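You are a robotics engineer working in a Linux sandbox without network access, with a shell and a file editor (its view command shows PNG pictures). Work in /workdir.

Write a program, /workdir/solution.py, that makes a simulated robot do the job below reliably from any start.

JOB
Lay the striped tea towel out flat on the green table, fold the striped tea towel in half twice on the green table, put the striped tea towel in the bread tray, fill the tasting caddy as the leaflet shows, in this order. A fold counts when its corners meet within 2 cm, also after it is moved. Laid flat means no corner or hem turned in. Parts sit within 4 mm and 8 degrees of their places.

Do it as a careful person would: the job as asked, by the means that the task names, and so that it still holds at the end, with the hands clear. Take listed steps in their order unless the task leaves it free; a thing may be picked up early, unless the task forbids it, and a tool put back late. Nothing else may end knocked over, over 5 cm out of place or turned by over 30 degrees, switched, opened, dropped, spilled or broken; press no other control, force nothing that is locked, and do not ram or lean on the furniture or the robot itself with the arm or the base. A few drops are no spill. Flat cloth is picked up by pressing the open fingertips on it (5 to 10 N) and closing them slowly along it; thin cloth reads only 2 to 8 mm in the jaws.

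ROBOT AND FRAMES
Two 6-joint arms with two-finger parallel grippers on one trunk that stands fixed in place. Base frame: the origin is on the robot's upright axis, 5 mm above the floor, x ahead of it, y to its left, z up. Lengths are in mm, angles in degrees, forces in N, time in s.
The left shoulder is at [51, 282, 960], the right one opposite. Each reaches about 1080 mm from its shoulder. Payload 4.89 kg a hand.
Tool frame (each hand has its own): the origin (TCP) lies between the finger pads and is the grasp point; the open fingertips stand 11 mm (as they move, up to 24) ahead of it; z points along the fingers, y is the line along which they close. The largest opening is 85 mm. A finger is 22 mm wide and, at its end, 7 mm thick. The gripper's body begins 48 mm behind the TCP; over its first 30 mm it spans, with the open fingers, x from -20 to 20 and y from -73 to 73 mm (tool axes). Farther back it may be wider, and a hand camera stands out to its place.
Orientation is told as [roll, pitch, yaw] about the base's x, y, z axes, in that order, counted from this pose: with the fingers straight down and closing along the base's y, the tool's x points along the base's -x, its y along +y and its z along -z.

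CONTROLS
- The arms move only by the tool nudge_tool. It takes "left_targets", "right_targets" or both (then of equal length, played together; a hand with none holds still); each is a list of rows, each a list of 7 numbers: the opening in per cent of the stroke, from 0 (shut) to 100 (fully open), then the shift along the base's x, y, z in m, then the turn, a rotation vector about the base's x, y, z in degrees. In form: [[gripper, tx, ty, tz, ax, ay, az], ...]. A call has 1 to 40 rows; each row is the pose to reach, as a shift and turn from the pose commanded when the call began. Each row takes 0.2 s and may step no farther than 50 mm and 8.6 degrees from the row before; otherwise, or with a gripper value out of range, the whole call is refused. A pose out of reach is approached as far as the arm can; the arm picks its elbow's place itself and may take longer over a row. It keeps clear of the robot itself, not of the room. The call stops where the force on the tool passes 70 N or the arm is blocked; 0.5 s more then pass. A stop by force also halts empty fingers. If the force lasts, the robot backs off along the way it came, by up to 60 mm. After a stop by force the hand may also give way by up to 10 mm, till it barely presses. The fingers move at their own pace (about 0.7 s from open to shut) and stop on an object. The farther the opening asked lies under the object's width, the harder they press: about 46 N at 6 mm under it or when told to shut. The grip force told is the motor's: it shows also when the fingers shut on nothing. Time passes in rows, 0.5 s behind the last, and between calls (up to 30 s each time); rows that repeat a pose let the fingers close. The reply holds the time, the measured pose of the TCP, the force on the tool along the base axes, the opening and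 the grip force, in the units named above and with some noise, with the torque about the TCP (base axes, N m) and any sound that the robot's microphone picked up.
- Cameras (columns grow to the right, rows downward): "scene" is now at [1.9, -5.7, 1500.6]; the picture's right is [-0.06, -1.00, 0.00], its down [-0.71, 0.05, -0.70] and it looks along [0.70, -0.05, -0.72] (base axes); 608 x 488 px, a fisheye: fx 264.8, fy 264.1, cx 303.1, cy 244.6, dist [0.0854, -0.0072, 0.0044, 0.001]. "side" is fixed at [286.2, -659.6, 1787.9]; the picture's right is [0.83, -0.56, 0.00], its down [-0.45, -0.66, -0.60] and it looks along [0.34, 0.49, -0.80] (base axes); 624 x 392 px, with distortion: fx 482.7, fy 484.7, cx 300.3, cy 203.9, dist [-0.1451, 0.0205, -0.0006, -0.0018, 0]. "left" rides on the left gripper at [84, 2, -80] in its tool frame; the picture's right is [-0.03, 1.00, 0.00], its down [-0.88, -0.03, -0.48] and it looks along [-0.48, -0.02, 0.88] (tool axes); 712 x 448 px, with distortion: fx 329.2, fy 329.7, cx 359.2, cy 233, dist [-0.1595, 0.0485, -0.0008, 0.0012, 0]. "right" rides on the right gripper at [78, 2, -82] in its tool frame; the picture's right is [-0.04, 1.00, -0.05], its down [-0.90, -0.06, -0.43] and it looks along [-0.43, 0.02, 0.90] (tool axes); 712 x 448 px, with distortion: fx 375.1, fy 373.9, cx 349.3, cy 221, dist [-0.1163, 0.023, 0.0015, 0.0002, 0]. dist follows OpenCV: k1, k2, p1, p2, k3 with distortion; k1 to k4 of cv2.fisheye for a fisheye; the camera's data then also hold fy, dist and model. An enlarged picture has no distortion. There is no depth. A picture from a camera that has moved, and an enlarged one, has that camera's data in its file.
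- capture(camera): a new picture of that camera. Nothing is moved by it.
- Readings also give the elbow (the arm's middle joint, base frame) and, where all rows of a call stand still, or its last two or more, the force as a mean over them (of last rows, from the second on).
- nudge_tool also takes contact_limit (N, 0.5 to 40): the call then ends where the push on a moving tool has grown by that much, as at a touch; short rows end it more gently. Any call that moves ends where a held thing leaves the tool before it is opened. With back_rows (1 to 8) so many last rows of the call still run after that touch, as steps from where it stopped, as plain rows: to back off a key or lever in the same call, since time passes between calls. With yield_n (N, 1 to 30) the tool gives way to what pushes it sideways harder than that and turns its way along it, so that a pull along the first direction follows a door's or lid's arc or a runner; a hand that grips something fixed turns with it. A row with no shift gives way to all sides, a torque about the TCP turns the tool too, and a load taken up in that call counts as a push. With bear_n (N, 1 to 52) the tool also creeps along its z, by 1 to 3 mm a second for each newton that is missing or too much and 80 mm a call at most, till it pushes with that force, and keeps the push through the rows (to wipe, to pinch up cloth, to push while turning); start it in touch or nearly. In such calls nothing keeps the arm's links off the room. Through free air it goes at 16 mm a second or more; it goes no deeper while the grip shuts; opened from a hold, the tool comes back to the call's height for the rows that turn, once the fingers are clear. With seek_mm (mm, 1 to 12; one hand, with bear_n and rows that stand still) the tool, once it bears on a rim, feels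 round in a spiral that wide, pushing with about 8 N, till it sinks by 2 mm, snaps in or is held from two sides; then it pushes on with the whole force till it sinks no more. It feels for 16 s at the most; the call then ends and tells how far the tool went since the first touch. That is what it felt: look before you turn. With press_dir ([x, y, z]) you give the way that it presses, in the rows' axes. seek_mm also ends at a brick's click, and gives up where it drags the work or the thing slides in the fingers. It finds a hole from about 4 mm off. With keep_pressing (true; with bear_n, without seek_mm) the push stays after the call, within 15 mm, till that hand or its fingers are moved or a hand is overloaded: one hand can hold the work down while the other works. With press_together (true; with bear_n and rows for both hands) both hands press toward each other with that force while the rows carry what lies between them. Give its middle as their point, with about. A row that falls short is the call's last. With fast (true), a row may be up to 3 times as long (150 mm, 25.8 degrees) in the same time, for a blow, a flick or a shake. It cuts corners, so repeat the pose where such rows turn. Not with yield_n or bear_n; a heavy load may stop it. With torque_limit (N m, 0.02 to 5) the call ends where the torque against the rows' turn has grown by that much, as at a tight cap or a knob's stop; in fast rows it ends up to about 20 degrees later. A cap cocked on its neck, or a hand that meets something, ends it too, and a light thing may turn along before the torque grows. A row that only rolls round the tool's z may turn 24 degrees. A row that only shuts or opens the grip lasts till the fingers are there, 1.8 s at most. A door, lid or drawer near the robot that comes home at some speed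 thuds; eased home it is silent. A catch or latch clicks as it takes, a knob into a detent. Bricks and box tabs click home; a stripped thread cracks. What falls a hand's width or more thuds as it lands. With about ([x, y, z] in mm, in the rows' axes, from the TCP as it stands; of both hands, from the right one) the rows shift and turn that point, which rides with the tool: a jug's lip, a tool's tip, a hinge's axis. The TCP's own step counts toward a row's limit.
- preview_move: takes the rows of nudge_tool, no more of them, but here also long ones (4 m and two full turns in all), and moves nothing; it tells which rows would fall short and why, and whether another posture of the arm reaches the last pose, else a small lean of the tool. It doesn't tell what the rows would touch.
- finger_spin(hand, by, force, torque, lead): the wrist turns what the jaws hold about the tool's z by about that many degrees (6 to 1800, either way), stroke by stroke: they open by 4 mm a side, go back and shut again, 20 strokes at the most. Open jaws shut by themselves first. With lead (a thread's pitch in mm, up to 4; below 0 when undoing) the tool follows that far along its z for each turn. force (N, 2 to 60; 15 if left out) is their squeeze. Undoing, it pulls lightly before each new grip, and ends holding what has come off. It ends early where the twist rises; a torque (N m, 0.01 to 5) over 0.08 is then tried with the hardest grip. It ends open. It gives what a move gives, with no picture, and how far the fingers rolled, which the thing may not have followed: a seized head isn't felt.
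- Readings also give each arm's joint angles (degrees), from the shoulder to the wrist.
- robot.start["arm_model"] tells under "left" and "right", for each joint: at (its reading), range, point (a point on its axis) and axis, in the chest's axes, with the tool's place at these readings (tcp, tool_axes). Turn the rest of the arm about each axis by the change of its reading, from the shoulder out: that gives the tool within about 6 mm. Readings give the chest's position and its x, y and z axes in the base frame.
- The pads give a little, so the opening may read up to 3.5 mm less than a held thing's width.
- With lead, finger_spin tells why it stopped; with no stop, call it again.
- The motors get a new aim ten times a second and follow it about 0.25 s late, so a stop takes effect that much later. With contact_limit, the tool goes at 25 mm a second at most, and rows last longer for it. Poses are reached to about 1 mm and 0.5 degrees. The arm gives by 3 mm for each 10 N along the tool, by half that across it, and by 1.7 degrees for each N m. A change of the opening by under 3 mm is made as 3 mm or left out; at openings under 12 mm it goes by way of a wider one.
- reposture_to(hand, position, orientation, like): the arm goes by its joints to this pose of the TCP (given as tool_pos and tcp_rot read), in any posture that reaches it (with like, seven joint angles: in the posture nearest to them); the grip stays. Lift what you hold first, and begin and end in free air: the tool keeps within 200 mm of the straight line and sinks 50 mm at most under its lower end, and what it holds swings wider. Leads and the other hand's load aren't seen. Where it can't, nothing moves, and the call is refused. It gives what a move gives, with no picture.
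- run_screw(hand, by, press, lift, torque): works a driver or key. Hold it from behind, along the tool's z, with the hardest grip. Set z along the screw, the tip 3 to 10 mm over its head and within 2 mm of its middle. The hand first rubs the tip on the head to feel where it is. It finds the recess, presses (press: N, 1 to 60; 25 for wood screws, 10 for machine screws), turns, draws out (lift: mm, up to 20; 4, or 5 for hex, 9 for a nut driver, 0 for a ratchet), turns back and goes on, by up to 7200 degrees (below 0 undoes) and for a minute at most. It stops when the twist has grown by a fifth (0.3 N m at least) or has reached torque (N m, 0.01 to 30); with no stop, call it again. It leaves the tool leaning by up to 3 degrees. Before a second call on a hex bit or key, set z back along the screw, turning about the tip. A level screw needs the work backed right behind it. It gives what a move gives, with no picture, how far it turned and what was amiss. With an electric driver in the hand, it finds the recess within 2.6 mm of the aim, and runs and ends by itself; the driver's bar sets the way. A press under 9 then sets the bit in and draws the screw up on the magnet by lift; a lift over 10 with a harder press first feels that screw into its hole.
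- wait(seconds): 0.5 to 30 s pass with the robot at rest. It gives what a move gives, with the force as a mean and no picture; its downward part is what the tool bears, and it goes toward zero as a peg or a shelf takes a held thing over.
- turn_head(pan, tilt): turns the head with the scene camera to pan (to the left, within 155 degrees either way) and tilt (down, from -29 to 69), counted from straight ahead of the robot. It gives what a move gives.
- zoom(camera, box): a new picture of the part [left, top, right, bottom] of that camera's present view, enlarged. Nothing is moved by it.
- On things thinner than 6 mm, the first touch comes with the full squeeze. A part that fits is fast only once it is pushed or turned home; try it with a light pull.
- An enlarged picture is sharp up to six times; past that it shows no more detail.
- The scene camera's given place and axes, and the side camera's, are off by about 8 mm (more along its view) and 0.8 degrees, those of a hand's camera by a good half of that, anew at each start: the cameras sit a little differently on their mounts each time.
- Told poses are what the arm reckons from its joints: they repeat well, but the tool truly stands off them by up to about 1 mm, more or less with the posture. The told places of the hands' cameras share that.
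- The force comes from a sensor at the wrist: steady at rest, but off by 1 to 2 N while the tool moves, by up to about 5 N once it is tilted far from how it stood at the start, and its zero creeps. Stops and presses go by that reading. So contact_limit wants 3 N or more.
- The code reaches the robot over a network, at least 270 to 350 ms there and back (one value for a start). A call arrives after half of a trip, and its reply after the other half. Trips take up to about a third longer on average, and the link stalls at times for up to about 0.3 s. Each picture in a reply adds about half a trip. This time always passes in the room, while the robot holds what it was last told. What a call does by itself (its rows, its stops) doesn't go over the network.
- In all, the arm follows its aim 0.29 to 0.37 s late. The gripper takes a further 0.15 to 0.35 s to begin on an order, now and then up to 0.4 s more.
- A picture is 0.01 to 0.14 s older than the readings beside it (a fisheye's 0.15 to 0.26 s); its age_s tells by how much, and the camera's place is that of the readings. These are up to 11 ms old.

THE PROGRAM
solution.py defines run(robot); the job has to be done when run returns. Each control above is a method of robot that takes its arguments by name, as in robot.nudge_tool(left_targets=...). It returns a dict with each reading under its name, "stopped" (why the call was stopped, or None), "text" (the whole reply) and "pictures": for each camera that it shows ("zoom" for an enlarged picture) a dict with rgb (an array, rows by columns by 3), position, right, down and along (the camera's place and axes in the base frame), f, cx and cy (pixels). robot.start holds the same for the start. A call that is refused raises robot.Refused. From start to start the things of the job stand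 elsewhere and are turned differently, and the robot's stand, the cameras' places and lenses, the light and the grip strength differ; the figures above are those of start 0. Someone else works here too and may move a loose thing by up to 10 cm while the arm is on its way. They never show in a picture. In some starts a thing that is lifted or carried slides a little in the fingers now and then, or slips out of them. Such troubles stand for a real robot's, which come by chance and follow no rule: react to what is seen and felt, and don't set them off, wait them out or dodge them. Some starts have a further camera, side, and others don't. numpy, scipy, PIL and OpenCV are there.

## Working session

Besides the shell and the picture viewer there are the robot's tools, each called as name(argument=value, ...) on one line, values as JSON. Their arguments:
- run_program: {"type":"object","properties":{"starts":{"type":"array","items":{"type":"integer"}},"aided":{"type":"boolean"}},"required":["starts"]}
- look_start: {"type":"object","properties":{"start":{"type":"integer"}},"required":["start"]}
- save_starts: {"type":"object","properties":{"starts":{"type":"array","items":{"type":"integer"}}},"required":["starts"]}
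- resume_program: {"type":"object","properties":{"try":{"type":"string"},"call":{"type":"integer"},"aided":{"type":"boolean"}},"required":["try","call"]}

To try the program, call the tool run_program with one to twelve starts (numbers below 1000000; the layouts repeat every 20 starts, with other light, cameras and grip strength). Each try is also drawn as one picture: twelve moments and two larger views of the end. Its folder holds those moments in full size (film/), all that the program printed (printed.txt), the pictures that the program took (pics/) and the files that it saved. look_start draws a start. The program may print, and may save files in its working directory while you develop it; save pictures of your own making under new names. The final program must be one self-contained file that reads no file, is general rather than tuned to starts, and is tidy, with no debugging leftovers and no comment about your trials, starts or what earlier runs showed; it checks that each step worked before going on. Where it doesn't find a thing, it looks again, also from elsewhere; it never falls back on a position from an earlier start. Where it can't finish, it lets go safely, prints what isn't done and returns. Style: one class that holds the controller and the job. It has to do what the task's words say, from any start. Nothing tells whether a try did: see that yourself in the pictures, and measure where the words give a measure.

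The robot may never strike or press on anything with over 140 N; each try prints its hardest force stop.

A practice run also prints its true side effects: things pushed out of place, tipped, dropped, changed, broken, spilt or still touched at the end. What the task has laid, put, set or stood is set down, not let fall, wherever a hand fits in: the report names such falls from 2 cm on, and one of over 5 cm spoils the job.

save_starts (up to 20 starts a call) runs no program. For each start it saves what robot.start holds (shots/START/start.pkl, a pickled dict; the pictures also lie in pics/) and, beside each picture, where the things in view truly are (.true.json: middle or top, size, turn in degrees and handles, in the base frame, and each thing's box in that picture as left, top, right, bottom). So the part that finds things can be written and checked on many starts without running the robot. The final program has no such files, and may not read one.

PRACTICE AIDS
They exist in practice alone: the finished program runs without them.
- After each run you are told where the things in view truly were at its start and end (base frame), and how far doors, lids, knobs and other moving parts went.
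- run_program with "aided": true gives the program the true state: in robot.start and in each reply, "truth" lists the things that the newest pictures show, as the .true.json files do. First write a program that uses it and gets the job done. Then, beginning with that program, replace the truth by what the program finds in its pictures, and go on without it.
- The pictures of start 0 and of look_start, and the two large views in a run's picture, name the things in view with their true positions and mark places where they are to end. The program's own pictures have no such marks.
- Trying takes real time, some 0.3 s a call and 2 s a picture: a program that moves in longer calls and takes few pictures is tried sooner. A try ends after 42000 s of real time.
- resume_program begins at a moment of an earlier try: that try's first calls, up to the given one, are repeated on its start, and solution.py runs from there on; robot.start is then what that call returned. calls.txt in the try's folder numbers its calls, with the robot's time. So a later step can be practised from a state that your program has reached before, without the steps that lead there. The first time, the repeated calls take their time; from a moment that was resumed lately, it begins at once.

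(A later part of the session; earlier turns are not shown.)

```bash
cd /workdir && cat src/q_cloth.py src/c_things.py
```

```text
    # ------------------------------------------------------------ handling cloth
    # A "hold" is the fingertips' x, y and height over the table, the yaw, and the lean as a plane vector.

    def waypoint(self, hold, opening):
        return self.fingertips(hold[:2], hold[2], attitude(hold[3], np.hypot(*hold[4:]), bearing(hold[4:])), opening)

    def hold(self, hand):
        """The hold that a hand has now."""
        position, axes = self.aim[hand]
        tip = position + tip_reach(self.opening[hand]) * axes[:, 2]
        height = position[2] - self.fingertips(tip, 0.0, axes, self.opening[hand])[0][2]
        lean = np.degrees(np.arccos(min(-axes[2, 2], 1.0))) * unit(axes[:2, 2])
        return np.array([*tip[:2], height, self.wrist_yaw(hand, position, axes), *lean])

    def ease(self, holds, before, ground):
        """Lean the hands, near to what the holds wish, so that they reach and keep off each other and the things."""
        def leant(leans):
            return {hand: np.r_[holds[hand][:4], lean] for hand, lean in zip(holds, leans.reshape(-1, 2))}

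        def faults(leans):
            poses = {hand: (*self.aim[hand], self.opening[hand]) for hand in HANDS}
            poses.update({hand: self.waypoint(hold, self.opening[hand]) for hand, hold in leant(leans).items()})
            balls = {hand: self.balls(hand, *poses[hand]) for hand in HANDS}
            short = [22 - ball_gap(*balls.values())]
            for hand in holds:
                bulk = balls[hand][balls[hand][:, 3] > 20]
                short += [2 * (14 - self.slack(hand, *poses[hand][:2])),
                          10 - (bulk[:, 2] - bulk[:, 3] - self.floor - ground[self.cell_of(bulk)]).min()]
            return np.r_[np.maximum(short, 0), 0.15 * (leans - wish), 0.15 * (leans - start)]

        wish, start = (np.concatenate([source[hand][4:] for hand in holds]) for source in (holds, before))
        return leant(optimize.least_squares(faults, start + 0.1, xtol=1e-3, ftol=1e-3, max_nfev=25).x)

    def lead(self, tracks, **options):
        """Lead the fingertips through equally many holds, over what is in their way; tell whether they got there."""
        ground = cv2.dilate(self.relief(self.parts), disc(30 / CELL))
        ground[self.on_table(self.cells)[..., 0] < -45] = -500
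        lowest = 1.25 * cv2.dilate(self.relief(self.parts), disc(18 / CELL))
        last = eased = {hand: self.hold(hand) for hand in tracks}
        paths = {hand: [] for hand in tracks}
        for holds in zip(*tracks.values()):
            change = {hand: np.asarray(hold) - last[hand] for hand, hold in zip(tracks, holds)}
            count = 1 + int(max(max(np.linalg.norm(c[:3]) / 80, abs(c[3]) / 15) for c in change.values()))
            for left in range(count, 0, -1):
                clear = {}
                for hand in tracks:
                    step = change[hand] / count
                    last = {**last, hand: last[hand] + step}
                    near = last[hand][:2] + np.linspace(-1, left > 1, 17)[:, None] * step[:2]
                    clear[hand] = np.r_[last[hand][:2], max(last[hand][2], *lowest[self.cell_of(near)]), last[hand][3:]]
                eased = self.ease(clear, eased, ground)
                for hand in tracks:
                    paths[hand].append(self.waypoint(eased[hand], self.opening[hand]))
        return self.move(paths, **options) and self.arrived({hand: path[-1] for hand, path in paths.items()})

    def pinch_choices(self, hand, place, yaw, strict, room):
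        """The holds in which a hand can pinch at a place, as (cost, hold, balls), the best first."""
        choices = []
        for spin, lean in itertools.product(range(-180, 180, 15), (0, 12, -12, 22, -22, 30, -30, -38)):
            pose = self.fingertips(place, 2.0, attitude(yaw + spin, lean, yaw + spin), PINCH)
            turned = self.wrist_yaw(hand, *pose[:2])
            if self.slack(hand, pose[0] + 50 * UP, pose[1]) > 8 and abs(turned - self.straight(hand, *pose[:2])) < 155:
                balls = self.balls(hand, *pose)
                free = self.clearance(room, balls)
                if free > 2:
                    cost = strict * abs(wrap(spin, 180)) + 0.05 * abs(spin) + 0.7 * abs(lean) + 3 * max(12 - free, 0)
                    choices.append((cost, np.array([*place, 0.0, turned, *lean * heading(turned)]), balls))
        return sorted(choices, key=lambda choice: choice[0])

    def plan_pinch(self, spots, hands=HANDS, strict=0.3):
        """Hands and holds, in the order of one or two (place, yaw) spots, for pinching there; or None."""
        room, plans = self.room_map(self.relief(self.parts)), []
        for order in itertools.permutations(hands, len(spots)):
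            crossed = -sum(SIDE[hand] * self.on_table(place)[1] for hand, (place, _) in zip(order, spots))
            if crossed > 60 and len(spots) > 1:
                continue
            choices = [self.pinch_choices(hand, *spot, strict, room) for hand, spot in zip(order, spots)]
            if len(spots) == 1:
                other = OTHER[order[0]]
                pose = (*self.aim[other], 0.0) if self.has_cloth(other) else self.rest(other)
                choices.append([(0.0, None, self.balls(other, *pose))])
            for pick in sorted(itertools.product(*choices), key=lambda p: p[0][0] + p[1][0]):
                if ball_gap(pick[0][2], pick[1][2]) > 16:
                    plans.append((pick[0][0] + pick[1][0] + 0.2 * crossed,
                                  {hand: choice[1] for hand, choice in zip(order, pick)}))
                    break
        return min(plans, key=lambda plan: plan[0], default=(0, None))[1]

    def has_cloth(self, hand):
        return self.opening[hand] == 0 and self.gap(hand) > 0.45

    def pinch(self, holds, opening):
        """From above, press the open fingertips on the cloth and close them slowly; tell whether all have hold of it."""
        paths = {hand: [self.waypoint(raised(hold, height), opening) for height in (50, 13)]
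                 for hand, hold in holds.items()}
        self.move(paths, speed=120)
        if not self.arrived({hand: path[-1] for hand, path in paths.items()}):
            return False
        openings = [opening] * 7 + [*np.arange(opening, 14, -7.5), 0.0, 0.0]
        self.play({hand: [(*self.aim[hand], width) for width in openings] for hand in holds}, **PRESS)
        return all(self.has_cloth(hand) for hand in holds)

    def let_go(self, hands, opening=PINCH):
        """Open the fingers and draw them out of the cloth."""
        holds = {hand: self.hold(hand) for hand in hands}
        self.move({hand: [self.waypoint(hold, opening)] for hand, hold in holds.items()}, settle=2)
        self.lead({hand: [hold + [*-share * hold[4:], height, 0, 0, 0] for share, height in ((0.8, 14), (1, 90))]
                   for hand, hold in holds.items()}, speed=80)

    def hover(self, holds):
        """Bring open hands over their holds; a hand with nothing to do rests."""
        goals = {hand: self.rest(hand) for hand in HANDS if not self.has_cloth(hand)}
        for hand, hold in holds.items():
            goals[hand] = self.waypoint(hold + [-10, 35 * SIDE[hand], 125, 0, 0, 0], PINCH)
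        self.travel(goals, settle=1)

    def holders(self):
        return [hand for hand in HANDS if self.has_cloth(hand)]

    def take_overhang(self, lefts, facing=None):
        """Grip cloth that stands over the table's near edge by its faces, which leaves no crease."""
        def lower_tip(hand, depth, height, opening):
            axes = attitude(self.ahead + self.facing[hand], EDGE_LEAN, self.ahead)
            upward = axes[:, 1] * np.sign(axes[2, 1])
            tip = at(self.spot(depth, lefts[hand]), self.floor + height)
            return tip + opening / 2 * upward - tip_reach(opening) * axes[:, 2], axes, opening

        def through(*stages, **options):
            return self.move({hand: [lower_tip(hand, *stage) for stage in stages] for hand in lefts}, **options)

        self.facing.update({hand: facing or -SIDE[hand] * 90 for hand in lefts})
        if not self.travel({hand: lower_tip(hand, -45, 40, 76.0) for hand in lefts}):
            return False
        through((-45, -36, 76.0), (-16, -36, 76.0), speed=120)
        through((-4, -36, 76.0), speed=25, contact_limit=4)
        through((-4, 4, 76.0), speed=60)
        through(*[(-3, 9, opening) for opening in (66.0, 56.0, 46.0, 36.0, 26.0, 16.0, 0.0)], settle=2)
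        return all(self.has_cloth(hand) for hand in lefts)

    def carry_line(self, holds, *stages, **options):
        """Lead hands as one through stages of (middle, height, turn from the holds, lean); tell whether all hold on."""
        middle = np.mean([hold[:2] for hold in holds.values()], axis=0)
        self.lead({hand: [np.array([*placed(hold[:2] - middle, place, spin), height, hold[3] + spin, *lean])
                          for place, height, spin, lean in stages] for hand, hold in holds.items()}, **options)
        return len(self.holders()) == len(holds)

    def poise(self, strokes, openings, spin=0.0):
        """Bring the fingertips just over the starts of strokes, leant to reach their ends; tell if they got there."""
        starts, ends = ({hand: np.array([*strokes[hand][k], height, self.hold(hand)[3] + turned, 0, 0]) for hand in HANDS}
                        for k, height, turned in ((0, 13, -spin / 2), (-1, 50, spin / 2)))
        self.move({hand: [(None, None, openings.get(hand, 0.0))] for hand in HANDS})
        for hand, end in self.ease(ends, ends, np.zeros(self.top.shape)).items():
            starts[hand][4:] = 1.15 * end[4:]
        return self.lead({hand: [raised(hold, 50), hold] for hand, hold in starts.items()}, speed=180)

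    def lift_off(self):
        self.move({hand: [(self.aim[hand][0] + 40 * UP, None, None), (self.aim[hand][0] + 60 * UP, None, 14.0)]
                   for hand in HANDS}, speed=120)

    def rub(self, strokes, spin=0.0):
        """Press both hands' shut fingers on the cloth and draw it along strokes of equally many points.

        From the strokes' second point on, the hands turn by spin.
        """
        if self.poise(strokes, {}, spin):
            legs = np.linalg.norm(np.diff(list(strokes.values()), axis=1), axis=-1).max(axis=0)
            rows = {}
            for hand, stroke in strokes.items():
                steps = np.zeros((len(stroke), 6))
                steps[:, :2], steps[1:, 3] = stroke - stroke[0], np.linspace(0, spin, len(legs))
                parts = [np.linspace(*steps[k:k + 2], 3 + int(leg / max(6, legs.sum() / (35 - 3 * len(legs)))))
                         for k, leg in enumerate(legs)]
                rows[hand] = [self.waypoint(self.hold(hand) + step, 0.0) for step in np.vstack([steps[[0] * 5], *parts])]
            self.play(rows, **PRESS)
        self.lift_off()

    def sweep(self, corner, hem, side):
        """Hold the towel down with one hand, and with the other stroke open a corner that is turned up."""
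        hand, holder = HANDS if hem @ heading(self.ahead + 90) < 0 else HANDS[::-1]
        inward = unit(hem + side)
        if self.poise({hand: [corner + 75 * inward], holder: [corner + 190 * hem + 70 * side]}, {holder: 24.0}):
            self.move({holder: [(None, None, None)]}, settle=7, keep_pressing=True, **PRESS)
            self.lead({hand: [np.r_[corner + way * inward, 5, self.hold(hand)[3:]] for way in (75, -10)]}, speed=40)
        self.lift_off()

    def slide(self, hand, middle, yaw, goal, spin, opening=85.0):
        """Press a hand's open fingertips on the towel, and slide and turn it; a hand that holds it goes along."""
        if not self.travel({hand: self.fingertips(middle, 16, attitude(yaw), opening)}):
            return False
        for _ in range(3):
            self.move({hand: [(None, None, None)]}, settle=6, **PRESS)
            if self.force(hand)[2] > 6.5:
                break
        shift = at(goal - middle, 0.0)
        paths = {other: [(self.aim[other][0] + shift, None, None)] for other in self.holders()}
        position, axes = self.aim[hand]
        self.move({**paths, hand: [(position + shift - len(paths) * UP, turn(spin * UP) @ axes, None)]},
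                  speed=50, **({} if paths else PRESS))
        self.move({hand: [(self.aim[hand][0] + 60 * UP, None, None)]}, speed=120)
        return True

    def slide_towel(self, middle, direction, goal, spin):
        """Slide and turn the towel with the left hand's fingertips, set in a line along a direction."""
        outward = self.outward("left", middle)
        self.retire("right")
        self.slide("left", middle, wrap(direction + 90 + spin / 2 - outward, 180) + outward - spin / 2, goal, spin)


# ---------------------------------------------------------------- things on the table

JARS = ("red", "orange", "purple")
PART_RADIUS, POT_BORE = 17.4, 14.3
PART_HEIGHT = {"pot": 47.9, "red": 42.4, "orange": 42.4, "purple": 42.4}
TRAY_HEIGHT, TRAY_FLOOR = 30.0, 5.0
SOCKET_PITCH, SOCKET_RADIUS, SOCKET_HEIGHT, SOCKET_FLOOR = 55.6, 24.5, 21.9, 11.0
CADDY_CLARITY = 0.6
LABELS = np.array([(column * SOCKET_PITCH, -58.5) for column in (-1, 0, 1)])
SOCKETS = SOCKET_PITCH * np.array([(column, row) for row in (0.5, -0.5) for column in (-1, 0, 1)])


def disc(radius):
    return cv2.getStructuringElement(cv2.MORPH_ELLIPSE, (2 * int(radius) + 1,) * 2)


def grow(mask, radius):
    return cv2.dilate(mask.astype(np.uint8), disc(radius)) > 0


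def shrink(mask, radius):
    return cv2.erode(mask.astype(np.uint8), disc(radius)) > 0


def blobs(mask, least=1):
    """The connected parts of a mask, largest first."""
    labels, _ = ndimage.label(mask)
    sizes = np.bincount(labels.ravel())[1:]
    return [labels == k + 1 for k in np.argsort(-sizes) if sizes[k] >= least]


def outline(mask):
    contours, _ = cv2.findContours(mask.astype(np.uint8), cv2.RETR_EXTERNAL, cv2.CHAIN_APPROX_NONE)
    return max(contours, key=len)[:, 0].astype(np.float32)


def ring(count):
    return heading(np.arange(count) * 360.0 / count).T


def placed(points, middle, angle):
    """Points of a thing's own frame in the base frame."""
    return np.asarray(points, float) @ np.array([heading(angle), heading(angle + 90)]) + middle


def shades(rgb):
    """Log lightness (of green), redness and blueness; a limit on the saturation makes cameras more alike."""
    rgb = np.asarray(rgb, np.float32)
    log = np.log(np.maximum(rgb, 0.2 * rgb.max(axis=-1, keepdims=True)) + 8)
    return np.stack([log[..., 1], log[..., 0] - log[..., 1], log[..., 2] - log[..., 1]], axis=-1)


def table_shade(rgb):
    """The shade of the table among some pixels: the least red one that is common."""
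    shade = shades(rgb).reshape(-1, 3)
    shade = shade[abs(shade[:, 1] - np.percentile(shade[:, 1], 15)) <= 0.07]
    return np.median(shade, axis=0)


def is_table(tint):
    """Which pixels show the table top, lit or in shadow; a tint is a shade less the table's."""
    return (tint[..., 1] < 0.1) & (tint[..., 2] < 0.15) & (tint[..., 0] > -1.5)


def colour_name(tint):
    """The kind of part whose top has this tint; the caddy's wood is darker in red than the lids."""
    angle, strength = hue(tint)
    glow = tint[0] + tint[1]
    if strength < 0.2:
        return "pot" if tint[1] > 0.08 else None
    if 41 < angle < 110:
        return "purple"
    if -30 < angle < 41 and (strength > 1.1 or strength > 0.5 and glow > 0.05):
        return "red"
    return "orange" if -100 < angle <= -30 and glow > (0.1 if strength > 1.25 else 0.27) else None


def find_parts(view, floor, low, high, scale=1.0):
    """Jars and pots by their round tops, as (kind, place, clarity)."""
    height = floor + 45 * scale
    image, seen = sample(view, at(grid(low, high), height))
    log = cv2.GaussianBlur(np.log(image.astype(np.float32) + 20), (0, 0), 0.7)
    slope_y, slope_x = np.gradient(log, axis=(0, 1))
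    radii = PART_RADIUS * scale * np.array([0.84, 0.92, 1.0, 1.08])
    votes = np.zeros((len(radii), *seen.shape), np.float32)
    for x, y in ring(24)[:12].astype(np.float32):
        radial, sideways = (abs(slope_x * a + slope_y * b).max(axis=-1) for a, b in ((x, y), (-y, x)))
        edge = cv2.dilate(np.clip((radial - 2 * sideways) / 0.03, 0, 1), disc(1))
        for vote, radius in zip(votes, radii):
            for sign in (1, -1):
                vote += np.roll(edge, (round(sign * radius * y), round(sign * radius * x)), (0, 1)) / 24
    votes = cv2.GaussianBlur(votes.max(axis=0), (0, 0), 0.8) * shrink(seen, 20)
    tint = shades(image) - view["table"]
    parts = []
    for row, column in np.argwhere((votes > 0.7) & (votes == cv2.dilate(votes, np.ones((25, 25))))):
        spots = np.array([column, row]) + np.arange(1, 20 * scale)[:, None, None] * ring(24)
        patch = cv2.remap(tint, spots.astype(np.float32), None, cv2.INTER_LINEAR)
        middle = np.median(patch[:14], axis=(0, 1))
        kind = colour_name(middle)
        even = np.mean(abs(patch[:14, :, 1:] - middle[1:]).max(axis=-1) < (0.15 if kind == "pot" else 0.45))
        hollow = np.mean(patch[13:, :, 0].max(axis=0) > patch[10:14, :, 0].min(axis=0) + 0.12)
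        if kind and even > 0.85 and (kind != "pot" or hollow > 0.7 and patch[13:, :, 0].max(axis=0).min() > -0.3):
            place = on_plane(view, project(view, at(low + np.array([column, row]), height)),
                             floor + PART_HEIGHT[kind] * scale)[0]
            parts.append((kind, place, float(votes[row, column])))
    return parts


def fit_circles(view, circles, start, steps):
    """Fit parameters so that circles follow edges; circles(p) gives middles, radius, height and the edge's sign."""
    image = cv2.GaussianBlur(np.log(view["rgb"].astype(np.float32) + 20), (0, 0), 1.0)
    spokes = ring(48)

    def weakness(p, width):
        middles, radius, height, sign = circles(p)
        (inner, seen), (outer, also) = (sample(view, at(middles[:, None] + (radius + d) * spokes, height), image)
                                        for d in (-width, width))
        step = sign * (inner - outer).mean(axis=-1) if sign else abs(inner - outer).max(axis=-1)
        return -np.mean(np.arcsinh(step / 0.15) * seen * also)

    best = np.array(start, float)
    for width in (2.5, 1.2, 0.6):
        simplex = np.vstack([best, best + np.diag(steps) * width])
        best = optimize.minimize(weakness, best, (width,), "Nelder-Mead",
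                                 options={"initial_simplex": simplex, "xatol": 0.02, "fatol": 1e-3}).x
    return best, -weakness(best, 1.2)


def hue(tint):
    """Hue angle (red near 0, blue above, yellow below) and strength of colour."""
    red, blue = tint[..., 1] - 0.22, tint[..., 2] - 0.05
    return np.degrees(np.arctan2(blue, red)), np.hypot(red, blue)


def is_wood(tint):
    """Warm colours of any kind: wood is told from stripes and lids by its breadth."""
    angle, strength = hue(tint)
    return (strength > 0.17) & (tint[..., 1] > 0.25) & (angle < 75) & (angle > -100)


def is_red(tint):
    angle, strength = hue(tint)
    return (strength > 0.4) & (angle > -55) & (angle < 45)


def find_caddies(view, floor, low, high):
    """Middle, direction of the rows and scale of whatever looks like the caddy's sockets, the clearest first."""
    image, seen = sample(view, at(grid(low, high, 2), floor + 12))
    tint = shades(image) - view["table"]
    wood = ndimage.binary_fill_holes(shrink(grow(is_wood(tint) & seen, 1), 1))
    fits = []
    for piece in blobs(grow(shrink(wood, 15), 15), 2500):
        middle, sides, angle = cv2.minAreaRect(outline(piece) * 2)
        angle, scale = angle + 90 * (sides[1] > sides[0]), max(sides) / 174
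        covered = max(128 * scale - min(sides), 6) * heading(angle + 90)
        if max(sides) < 225:
            fits.append(max((fit_caddy(view, floor, [*(low + middle + share * covered), angle, scale])
                             for share in (0, 0.5, -0.5)), key=lambda fit: fit[1]))
    return [fit for fit, clarity in sorted(fits, key=lambda f: -f[1]) if clarity > CADDY_CLARITY]


def centre_part(view, part, floor, scale):
    """The exact place of a part, from the rim of its top; None if that does not show near its place."""
    radius, sign = (POT_BORE, -1) if part["kind"] == "pot" else (PART_RADIUS, 0)
    height = floor + part["foot"] + PART_HEIGHT[part["kind"]] * scale
    for start in part["place"] + np.vstack([(0, 0), 3.5 * ring(4)]):
        place, clarity = fit_circles(view, lambda p: (p[None], radius * scale, height, sign), start, [1.0, 1.0])
        if clarity > 1.4 and dist(place, part["place"]) < 8:
            return place
    return None


def find_tray(view, floor, low, high):
    """Middle, direction of the long side, length and width of the tray, or None."""
    image, seen = sample(view, at(grid(low, high, 2), floor + TRAY_HEIGHT))
    for piece in blobs(grow(shrink(is_wood(shades(image) - view["table"]) & seen, 12), 12), 8000):
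        middle, sides, angle = cv2.minAreaRect(outline(piece) * 2)
        whole = seen[grow(piece, 2) & ~piece].mean() > 0.85 and 4 * piece.sum() > 0.7 * np.prod(sides)
        if whole and 150 < min(sides) < 260 and 215 < max(sides) < 330:
            return low + middle, wrap(angle + 90 * (sides[1] > sides[0]), 180), max(sides), min(sides)
    return None


def fit_caddy(view, floor, start):
    """Fit the rims of the caddy's sockets to a view, beginning with a guess; tell the fit and its clarity."""
    return fit_circles(view, lambda p: (placed(SOCKETS * p[3], p[:2], p[2]), SOCKET_RADIUS * p[3],
                                        floor + SOCKET_HEIGHT * p[3], 1), start, [1.5, 1.5, 1, 0.01])


def read_labels(view, floor, caddy):
    """The caddy, turned so that its second row is the labelled one, and the kind of part for each socket."""
    def label_shades(fit):
        spots = LABELS[:, None] + grid((-12, -1.5), (13, 2), 1.5).reshape(-1, 2)
        image, _ = sample(view, at(placed(spots * fit[3], fit[:2], fit[2]), floor + SOCKET_FLOOR * fit[3]))
        return np.median(shades(image), axis=1)

    caddy = max((caddy, caddy + [0, 0, 180, 0]), key=lambda fit: label_shades(fit).std(axis=0).prod())
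    light, red, blue = label_shades(caddy).T
    order = max(itertools.permutations(JARS), key=lambda o: light[o.index("orange")] + (blue - red)[o.index("purple")])
    return caddy, ["pot"] * 3 + list(order)
```

```bash
cd /workdir && cat src/r_towel.py
```

```text
    # ------------------------------------------------------------ making room

    def lane(self):
        """How far to the left the caddy ends, and the tray begins and ends."""
        left = self.on_table(self.cells)[..., 1]
        return left[self.under_caddy()].max(), left[self.covers(*self.tray)].min(), left[self.covers(*self.tray)].max()

    def plan_bed(self):
        """Choose the strip of table between tray and caddy on which the towel is to lie: its middle and depth."""
        caddy, tray, _ = self.lane()
        self.bed = max((tray + caddy) / 2, caddy + TOWEL_WIDTH / 2 + np.clip(tray - caddy - TOWEL_WIDTH - 30, 30, 90))
        depth, left = np.moveaxis(self.on_table(self.cells), -1, 0)
        strip = (abs(left - self.bed) < TOWEL_WIDTH / 2 + 5) & (depth > 100)
        self.bed_depth = depth[strip & ((self.leaflet > 0) | ~self.top)].min()

    def shift_tray(self):
        """Where the bed is too narrow, draw the tray a little to the left by its rim; tell whether that was done."""
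        caddy, tray, end = self.lane()
        shift = min(TOWEL_WIDTH + 80 - (tray - caddy), self.breadth / 2 + 5 - end, self.tray_leeway)
        if shift < 10:
            return False
        middle, angle, *sides = self.tray
        way, axes = heading(self.ahead + 90), attitude(self.ahead)
        rim = middle + way / np.max(2 * abs(placed(way, 0.0, -angle)) / sides)
        self.swing("left", self.fingertips(rim - 55 * way, 130, axes, 0.0), settle=1)
        if not self.things_moved([self.look("left")]):
            self.tray_leeway -= shift
            if self.move({"left": [self.fingertips(rim - 55 * way, height, axes, 0.0) for height in (45, 16)]}):
                self.move({"left": [self.fingertips(rim + (shift - back) * way, 16, axes, 0.0) for back in (24, 24, 34)]},
                          speed=50)
        return True

    def clear_bed(self, towel):
        """Set aside the parts that stand where the towel is to be spread; tell whether there were any."""
        heap = np.zeros(self.top.shape)
        heap[self.cell_of(cloth_points(towel, 12))] = 45
        left = self.on_table(self.cells)[..., 1]
        usable = (shrink(self.top, 36 / CELL) & (left < self.bed)
                  & (np.linalg.norm(self.cells - self.arm["right"]["base"][:2], axis=-1) < 900))
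        moved = False
        for part in sorted(self.parts, key=lambda p: abs(self.on_table(p["place"])[1] - self.bed)):
            aside = abs(left - self.bed) - TOWEL_WIDTH / 2 - (95 if part["kind"] == "pot" else 70)
            room = self.room_map(np.maximum(self.relief([p for p in self.parts if p is not part]), heap))[0]
            merit = np.where(usable & (room > 34), np.minimum(room, 48) - 0.01 * room + np.minimum(aside, 15), -1e3)
            goal = np.unravel_index(merit.argmax(), merit.shape)
            now = aside[self.cell_of(part["place"])]
            if now < 0 and merit[goal] > -500 and aside[goal] > now + 14:
                moved = True
                if not self.carry_part(part, self.cells[goal], extra=heap):
                    break
        return moved

    def make_room(self):
        """Move aside what leaves the towel too little room, and look at the things again after that."""
        for _ in range(6):
            self.plan_bed()
            if not (self.shift_tray() or self.clear_bed(self.read_towel(self.bed_views()))):
                return
            self.see_things()

    # ------------------------------------------------------------ seeing the towel

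    def bed_views(self, depth=210.0):
        """Look down on the bed from both its sides."""
        middle = self.spot(depth, self.bed)
        self.travel({hand: (*self.vantage(hand, middle, self.ahead - SIDE[hand] * 90, 390, 0, 26)[:2], 14.0)
                     for hand in HANDS}, settle=2)
        return [self.look(hand) for hand in HANDS]

    def read_towel(self, views):
        """The towel as 1 mm maps of its cloth, its stripes and their parallax, and the tips of its outline."""
        low = self.spot(240, self.bed) - 330
        points = grid(low, low + 659.5)
        bare, covered = self.bare_cells(views, points, NAP)
        free = (self.top & ~grow(self.relief(self.parts) > 0, 1))[self.cell_of(points)]
        images, seen = zip(*(sample(view, at(points, self.floor + NAP)) for view in views))
        reds = [is_red(shades(image) - view["table"]) for image, view in zip(images, views)]
        red = np.average(reds, axis=0, weights=np.array(seen) + 1e-3)
        pieces = blobs(grow(shrink(covered & ~bare & free, 3), 3), 3000)
        mask = max(pieces, key=lambda piece: red[piece].sum(), default=red < 0)
        mask = ndimage.binary_fill_holes(mask | stripe_hull(mask, red > 0.6, self.on_table(points)[..., 0]))
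        red = (red * mask).astype(np.float32)
        return {"low": low, "mask": mask, "red": red, "parallax": (reds[0] ^ reds[-1]) & mask, "views": views,
                "tips": read_tips(mask, red, low) if pieces else []}

    def see_towel(self, depth=210.0):
        """Look at the towel with both hands, and make room again if things have been moved."""
        views = self.bed_views(depth)
        if self.things_moved(views):
            self.see_things()
            self.make_room()
            views = self.bed_views(depth)
        for elsewhere in (100.0, 320.0, None):
            towel = self.read_towel(views)
            if towel["red"].sum() > 1000:
                return towel
            if elsewhere is None:
                raise Trouble("the towel was not found")
            views = self.bed_views(elsewhere)

    def corners_of(self, towel):
        """The corners of the towel's outline: near left, near right, far right, far left."""
        corners = towel["low"] + quadrangle(towel["mask"])
        return np.array(sorted(corners, key=lambda p: (bearing(p - corners.mean(axis=0)) - self.ahead - 90) % 360))

    def spread_corners(self, towel):
        """The spread towel's corners; those that droop over the table's edge are put where they would lie flat."""
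        corners = self.corners_of(towel)
        lengths, widths = side_lengths(corners)
        if self.on_table(corners)[:, 0].min() < 2:
            length = max(*lengths, TOWEL_SHAPE * widths.mean())
            corners[:2] = [far + length * unit(near - far) for near, far in zip(corners, corners[[3, 2]])]
        return corners

    # ------------------------------------------------------------ laying the towel flat

    def abreast(self, hand, depth, height, span, lean=(0.0, 0.0)):
        """The hold of one of two hands that are side by side over the bed; they lean ahead and toward each other."""
        return np.array([*self.spot(depth, self.bed + SIDE[hand] * span / 2), height, self.ahead + self.facing[hand],
                         *placed([lean[0], -SIDE[hand] * lean[1]], 0.0, self.ahead)])

    def draw(self, *stages, **options):
        """Lead the hands that hold the cloth through stages, as abreast takes them; tell whether they kept it."""
        hands = self.holders()
        if hands:
            self.lead({hand: [self.abreast(hand, *stage) for stage in stages] for hand in hands}, **options)
        return bool(hands) and self.holders() == hands

    def lift_abreast(self, keeper):
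        """Lift the towel and bring the hands side by side; the one that kept its hold turns along with the cloth."""
        self.facing[keeper] = SIDE[keeper] * 100
        tracks = {hand: [raised(self.hold(hand), max(120 - self.hold(hand)[2], 0))] for hand in HANDS}
        middle, line = (tracks["left"][0] + tracks["right"][0])[:2] / 2, (tracks["left"][0] - tracks["right"][0])[:2]
        for share, hand in itertools.product(np.linspace(0.25, 1, 4), HANDS):
            span = min(np.linalg.norm(line), WIDEST) - 25
            hold = tracks[hand][0] + share * (self.abreast(hand, 70, HIGH, span, (0, 40)) - tracks[hand][0])
            hold[:2] = (middle + share * (self.spot(70, self.bed) - middle)
                        + SIDE[hand] * span / 2 * heading(bearing(line) + share * wrap(self.ahead + 90 - bearing(line))))
            tracks[hand].append(hold)
        self.lead(tracks, speed=180, settle=2)

    def stretch(self):
        """Draw the hands apart until the cloth is taut, though not along a whole diagonal; tell their distance."""
        if len(self.holders()) < 2 or not self.draw((70, HIGH, WIDEST, (0, 40)), speed=15, contact_limit=3.5):
            return 0.0
        span = dist(*(self.hold(hand)[:2] for hand in HANDS)) - 8
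        self.debug("taut", span, [self.gap(hand) for hand in HANDS])
        return span

    def pull_over_edge(self, span, depth, height):
        """Let the towel hang before the table and draw it on over the edge, which smooths it, up to a depth."""
        return (self.draw(*[(*stage, span, (0, 40)) for stage in ((70, HIGH), (-70, HIGH - 30), (-60, 150))], speed=160)
                and self.draw((30, 110, min(span, 370), (0, 35)), (depth - 30, 70, min(span, 330), (0, 30)),
                              (depth, height, min(span, 300), (0, 25)), speed=120))

    def trail(self, hand):
        """Let the towel hang from one hand and lower it away from the robot, so that its lowest corner trails."""
        hold, self.facing[hand] = self.hold(hand), -SIDE[hand] * 90
        self.retire(OTHER[hand])
        self.lead({hand: [np.r_[self.spot(77, self.on_table(hold)[1]), raised(hold, 200)[2:]]]}, speed=150)
        return (self.draw((100, 520, 0), (20, 520, -70), speed=160, settle=4) and self.debug("hang") is None
                and self.draw((340, 170, 240, (0, 25)), speed=120))

    def lay_out(self, left, right):
        """Take the near hem by its faces, turn the towel over and draw it on over the table's edge.

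        The edge scrapes open the corners that are turned under.
        """
        along, width = unit(left - right), dist(left, right)
        self.rub({hand: [corner - 65 * across(along) - SIDE[hand] * 45 * along,
                         self.spot(65 - OVERHANG + 2, self.bed + SIDE[hand] * (width / 2 - 45))]
                  for hand, corner in zip(HANDS, (left, right))})
        self.debug("over")
        span = max(width - 80, 190)
        up, down = ([(depth, height, span, (lean, 0)) for depth, height, lean in stages] for stages in (
            [(60, 70, 45), (130, 290, 25), (70, HIGH, 0)],
            [(-70, HIGH - 30, 0), (-50, 90, 0), (40, 45, -16), (290, 35, -35), (300, 8, -35)]))
        if not self.take_overhang({hand: self.bed + SIDE[hand] * span / 2 for hand in HANDS}):
            self.let_go(HANDS)
        elif self.draw(*up, speed=130, settle=3) and self.debug("hang") is None and self.draw(*down, speed=130, settle=1):
            self.let_go(HANDS, 22.0)
        self.put_down()

    def haul_in(self, towel):
        """Draw the towel by its far end onto the table if it hangs over the edge; tell how it lies then."""
        depth, left = self.on_table(cloth_points(towel)).T
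        far = np.percentile(depth, 99)
        shift = min(min(self.bed_depth - 2, TOWEL_LENGTH + 20) - far, 140)
        row = left[abs(depth - far + 70) < 10]
        if depth.min() > 3 or shift < 12 or len(row) < 20 * 170:
            return towel
        self.rub({hand: [self.spot(far - 70 + way, row.mean() + SIDE[hand] * 72) for way in (0, shift)] for hand in HANDS})
        return self.see_towel()

    def near_hem(self, towel):
        """The left and the right corner of a short hem that lies open toward the robot, or None."""
        depth = self.on_table(grid(towel["low"], towel["low"] + 659.5))[..., 0]
        end = towel["mask"] & (depth < depth[towel["mask"]].min(initial=999) + 150)
        if end.sum() < 20000:
            return None
        left, right = self.corners_of({**towel, "mask": blobs(end)[0]})[:2]
        along, inward = unit(right - left), across(unit(right - left))
        outside, inside = (along_line(towel, "mask", left + way * inward, right + way * inward)[1].mean() for way in (-14, 14))
        red = along_line(towel, "red", left + 30 * inward - 8 * along, right + 30 * inward + 8 * along)[1]
        stripes = ndimage.label(ndimage.uniform_filter1d(red, 5) > 0.3)[1]
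        self.debug("hem?", dist(left, right), inward @ heading(self.ahead), outside, inside, stripes)
        is_open = (0.8 < dist(left, right) / TOWEL_WIDTH < 1.15 and inward @ heading(self.ahead) > 0.8
                   and outside < 0.08 and inside > 0.75 and 5 <= stripes <= 7)
        return (left, right) if is_open else None

    def tip_slide(self, hand, tip, overhang):
        """The slide that brings a tip over the table's edge, and where along that; None if the hand has no room."""
        spot = tip["point"] + (overhang + 19) * heading(tip["inward"])
        spin = np.clip(wrap(self.ahead - tip["inward"]), -50, 50)
        yaw = self.ahead - SIDE[hand] * 90 - spin
        left = np.clip(self.on_table(spot)[1], self.bed - 110, self.bed + 110)
        goal = self.spot(-overhang, left) + (overhang + 19) * heading(tip["inward"] + spin)
        other = self.balls(OTHER[hand], *self.aim[OTHER[hand]], 0.0)
        poses = [self.fingertips(spot, height, attitude(yaw + turned), 24.0) for height in (2, 130) for turned in (0, spin)]
        if (self.slack(hand, *poses[0][:2]) < 8
                or self.clearance(self.room_map(self.relief(self.parts)), self.balls(hand, *poses[0])) < 2
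                or self.holders() and min(ball_gap(self.balls(hand, *pose), other) for pose in poses) < 12):
            return None
        return (spot, yaw, goal, spin, 24.0), left

    def take_tip(self, choices):
        """Grip, at the table's edge, the first tip of some (hand, tip) that its hand can get at; tell that hand.

        The hand's camera is put on the side of the short hem, so that the wrist can follow that hem later.
        """
        for hand, tip in choices:
            plan = self.tip_slide(hand, tip, TIP_OVERHANGS[self.misses % len(TIP_OVERHANGS)])
            if plan:
                if not self.holders():
                    self.retire(OTHER[hand])
                facing = np.copysign(90, wrap(tip["inward"] - tip["short"]))
                taken = self.slide(hand, *plan[0]) and self.take_overhang({hand: plan[1]}, facing)
                self.misses = 0 if taken else self.misses + 1
                return hand if taken else None
        return None

    def fetch_corner(self, hand, beside):
        """Let the free hand try for the clearest corner, by choice the one beside the held one.

        Tell whether there is a need for that: there is none where a whole hem lies open.
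        """
        held = self.hold(OTHER[hand])[:2]

        def merit(tip):
            if not beside:
                return tip["likeness"] - self.on_table(tip["point"])[0] / 250
            return (tip["likeness"] + 0.2 * unit(held - tip["point"]) @ heading(tip["short"])
                    - min(abs(dist(held, tip["point"]) - 245), 90) / 600)

        for _ in TIP_OVERHANGS:
            over = self.vantage(hand, self.spot(110, self.bed + SIDE[hand] * 30), self.ahead, 390, 0, 10)
            self.travel({hand: (*over[:2], 24.0)}, settle=2)
            towel = self.read_towel([self.look(hand)])
            if self.near_hem(towel):
                return False
            tips = [tip for tip in sorted(towel["tips"], key=merit, reverse=True)
                    if (held - tip["point"]) @ heading(self.ahead) > 100 and abs(wrap(tip["inward"] - self.ahead)) < 75]
            if not tips or not self.holders() or self.take_tip([(hand, tip) for tip in tips]):
                break
        return True

    def put_down(self):
        """Lower whatever cloth is held onto the bed and let it go."""
        holds = {hand: self.hold(hand) for hand in self.holders()}
        if any(hold[2] > 100 or self.on_table(hold)[0] < 0 for hold in holds.values()):
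            for hand in set(HANDS) - set(holds):
                self.retire(hand)
            span = min(dist(*(self.hold(hand)[:2] for hand in HANDS)), 200) * (len(holds) - 1)
            self.draw((80, HIGH, span), (300, 20, span), speed=150)
        elif any(hold[2] > 25 for hold in holds.values()):
            self.lead({hand: [raised(hold, 15 - hold[2])] for hand, hold in holds.items()}, speed=100)
        if holds:
            self.let_go(holds)

    def unfurl(self, towel):
        """Work from any tip to the corners of a short hem, and lay the towel down with the other one in front.

        Hung from one hand, the towel's lowest point is a corner. Spread between two hands, further
        corners hang free. The hand with the fewer layers in it keeps its hold.
        """
        tips = sorted(towel["tips"], key=lambda tip: abs(wrap(tip["inward"] - self.ahead)) / 150 - tip["likeness"])
        keeper = self.take_tip([(HANDS[int(self.on_table(tip["point"])[1] < self.bed)], tip) for tip in tips])
        drawn_on = False
        for _ in range(7):
            if not (keeper and self.has_cloth(keeper) and (drawn_on or self.trail(keeper))
                    and self.fetch_corner(OTHER[keeper], drawn_on) and (drawn_on or len(self.holders()) == 2)):
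                break
            drawn_on = len(self.holders()) == 2
            if drawn_on:
                self.lift_abreast(keeper)
                span = self.stretch()
                wide = span > TOWEL_WIDTH + 15
                depth, height = (300, 60) if wide else (min(self.bed_depth - 35, TOWEL_LENGTH - 10), 15)
                if not span or not self.pull_over_edge(span, depth, height):
                    break
                if self.gap(OTHER[keeper]) < self.gap(keeper) + 0.6:
                    keeper = OTHER[keeper]
                if wide:
                    self.lead({OTHER[keeper]: [self.abreast(OTHER[keeper], 320, 20, 160, (0, 25))]}, speed=100)
                self.let_go([OTHER[keeper]])
        self.put_down()

    def square(self, towel):
        """Centre the spread towel on the bed and tug it along its shorter diagonal until it is smooth and square."""
        for attempt in range(4):
            corners = self.spread_corners(towel)
            off, middle, length = skew(corners), corners.mean(axis=0), side_lengths(corners)[0].mean()
            if attempt and abs(off) < 0.8:
                break
            goal = self.spot(min(length / 2 + 20, self.bed_depth - length / 2 - 5), self.bed)
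            spin = wrap(self.ahead - bearing(corners[2:].mean(axis=0) - middle) + off / 2)
            ends = corners[[3, 1] if off < 0 else [0, 2]] - middle
            stretch = min((5 if attempt else 12) + 4 * abs(off), 32)
            self.rub({hand: [middle + end - 70 * unit(end),
                             *(placed(end + (way - 70) * unit(end), goal, spin) for way in (0, stretch / 2))]
                      for hand, end in zip(HANDS, ends)})
            towel = self.see_towel()
        return towel

    def is_spread(self, towel, leeway):
        """Whether the towel lies lengthways, smooth and with all of its size."""
        lengths, widths = side_lengths(self.corners_of(towel))
        bump = cv2.blur(towel["parallax"].astype(np.float32), (15, 95)).max()
        self.debug("spread?", lengths, widths, skew(self.corners_of(towel)), bump, leeway)
        return (min(lengths) > (1 - 0.07 * leeway) * TOWEL_LENGTH and min(widths) > (1 - 0.08 * leeway) * TOWEL_WIDTH
                and abs(sum(lengths) / sum(widths) - TOWEL_SHAPE) < 0.075 * leeway and bump < 0.45 * leeway)

    def corner_fault(self, towel, corner, hem, side):
        """How far a corner is cut off by a flap or curled up, as 1 where that begins to matter."""
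        strip = grid((-30, 5), (30, 45)) @ [hem, side] + corner
        free = (self.top & ~grow(self.relief(self.parts) > 0, 1))[self.cell_of(strip)]
        reach = np.array([np.cumprod((free & ~bare)[:, ::-1], axis=1).sum(axis=1) * covered.all(axis=1)
                          for bare, covered in (self.bare_cells([view], strip, NAP) for view in towel["views"])])
        parallax = np.percentile(np.ptp(reach, axis=0) * (reach.min(axis=0) > 5), 85)
        missing = np.linalg.norm(cloth_points(towel) - corner, axis=1).min()
        angle = min((tip["angle"] for tip in towel["tips"] if dist(tip["point"], corner) < 40), default=180)
        self.debug("corner", missing, angle, parallax)
        return max((missing + 0.4 * (angle - 95)) / 20, parallax / 16.5)

    def open_corners(self, towel, corners):
        """Stroke those of some (corner, hem, side) outward that do not lie flat; tell how the towel lies then."""
        faulty = [corner for corner in corners if self.corner_fault(towel, *corner) > 1]
        for corner in faulty:
            self.sweep(*corner)
        return self.see_towel() if faulty else towel

    def lay_flat(self, folded):
        """Spread the towel on the bed and tell how it lies. Curled corners lie flattest with the curl downward."""
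        turns, vain = 0, 2 * folded
        for _ in range(20):
            towel = self.draw_clear(self.haul_in(self.see_towel()))
            if self.is_spread(towel, 1.6):
                squared = self.square(towel)
                towel = self.open_corners(squared, with_hems(self.corners_of(squared)))
                if towel is not squared:
                    towel = self.square(towel)
                leeway, vain = 1 + 0.1 * max(turns - 2, 0), 0
                faults = [self.corner_fault(towel, *corner) for corner in with_hems(self.corners_of(towel))]
                if self.is_spread(towel, leeway) and max(faults) < leeway:
                    return towel
                turns += 1
            elif self.near_hem(towel):
                left, right = self.near_hem(towel)
                corners = np.array([left, right, right + across(right - left), left + across(right - left)])
                towel = self.open_corners(towel, with_hems(corners)[:2])
            hem = self.near_hem(towel)
            if hem and vain < 2:
                self.lay_out(*hem)
                vain += 1
            else:
                self.unfurl(towel)
                vain = 0
        raise Trouble("the towel does not lie flat")

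    def debug(self, *a):
        pass

    def draw_clear(self, towel):
        """Slide the spread towel to the bed's middle if it touches the caddy or a part; tell how it lies then."""
        points = cloth_points(towel)
        things = grow((self.relief(self.parts, tray=False) > 0) & (self.leaflet == 0), 3)
        if not things[self.cell_of(points)].any() or not self.near_hem(towel):
            return towel
        depth, left = self.on_table(points.mean(axis=0))
        self.slide_towel(self.spot(depth, left + 70), self.ahead, self.spot(depth, max(self.bed, left + 20) + 70), 0)
        return self.see_towel()
```

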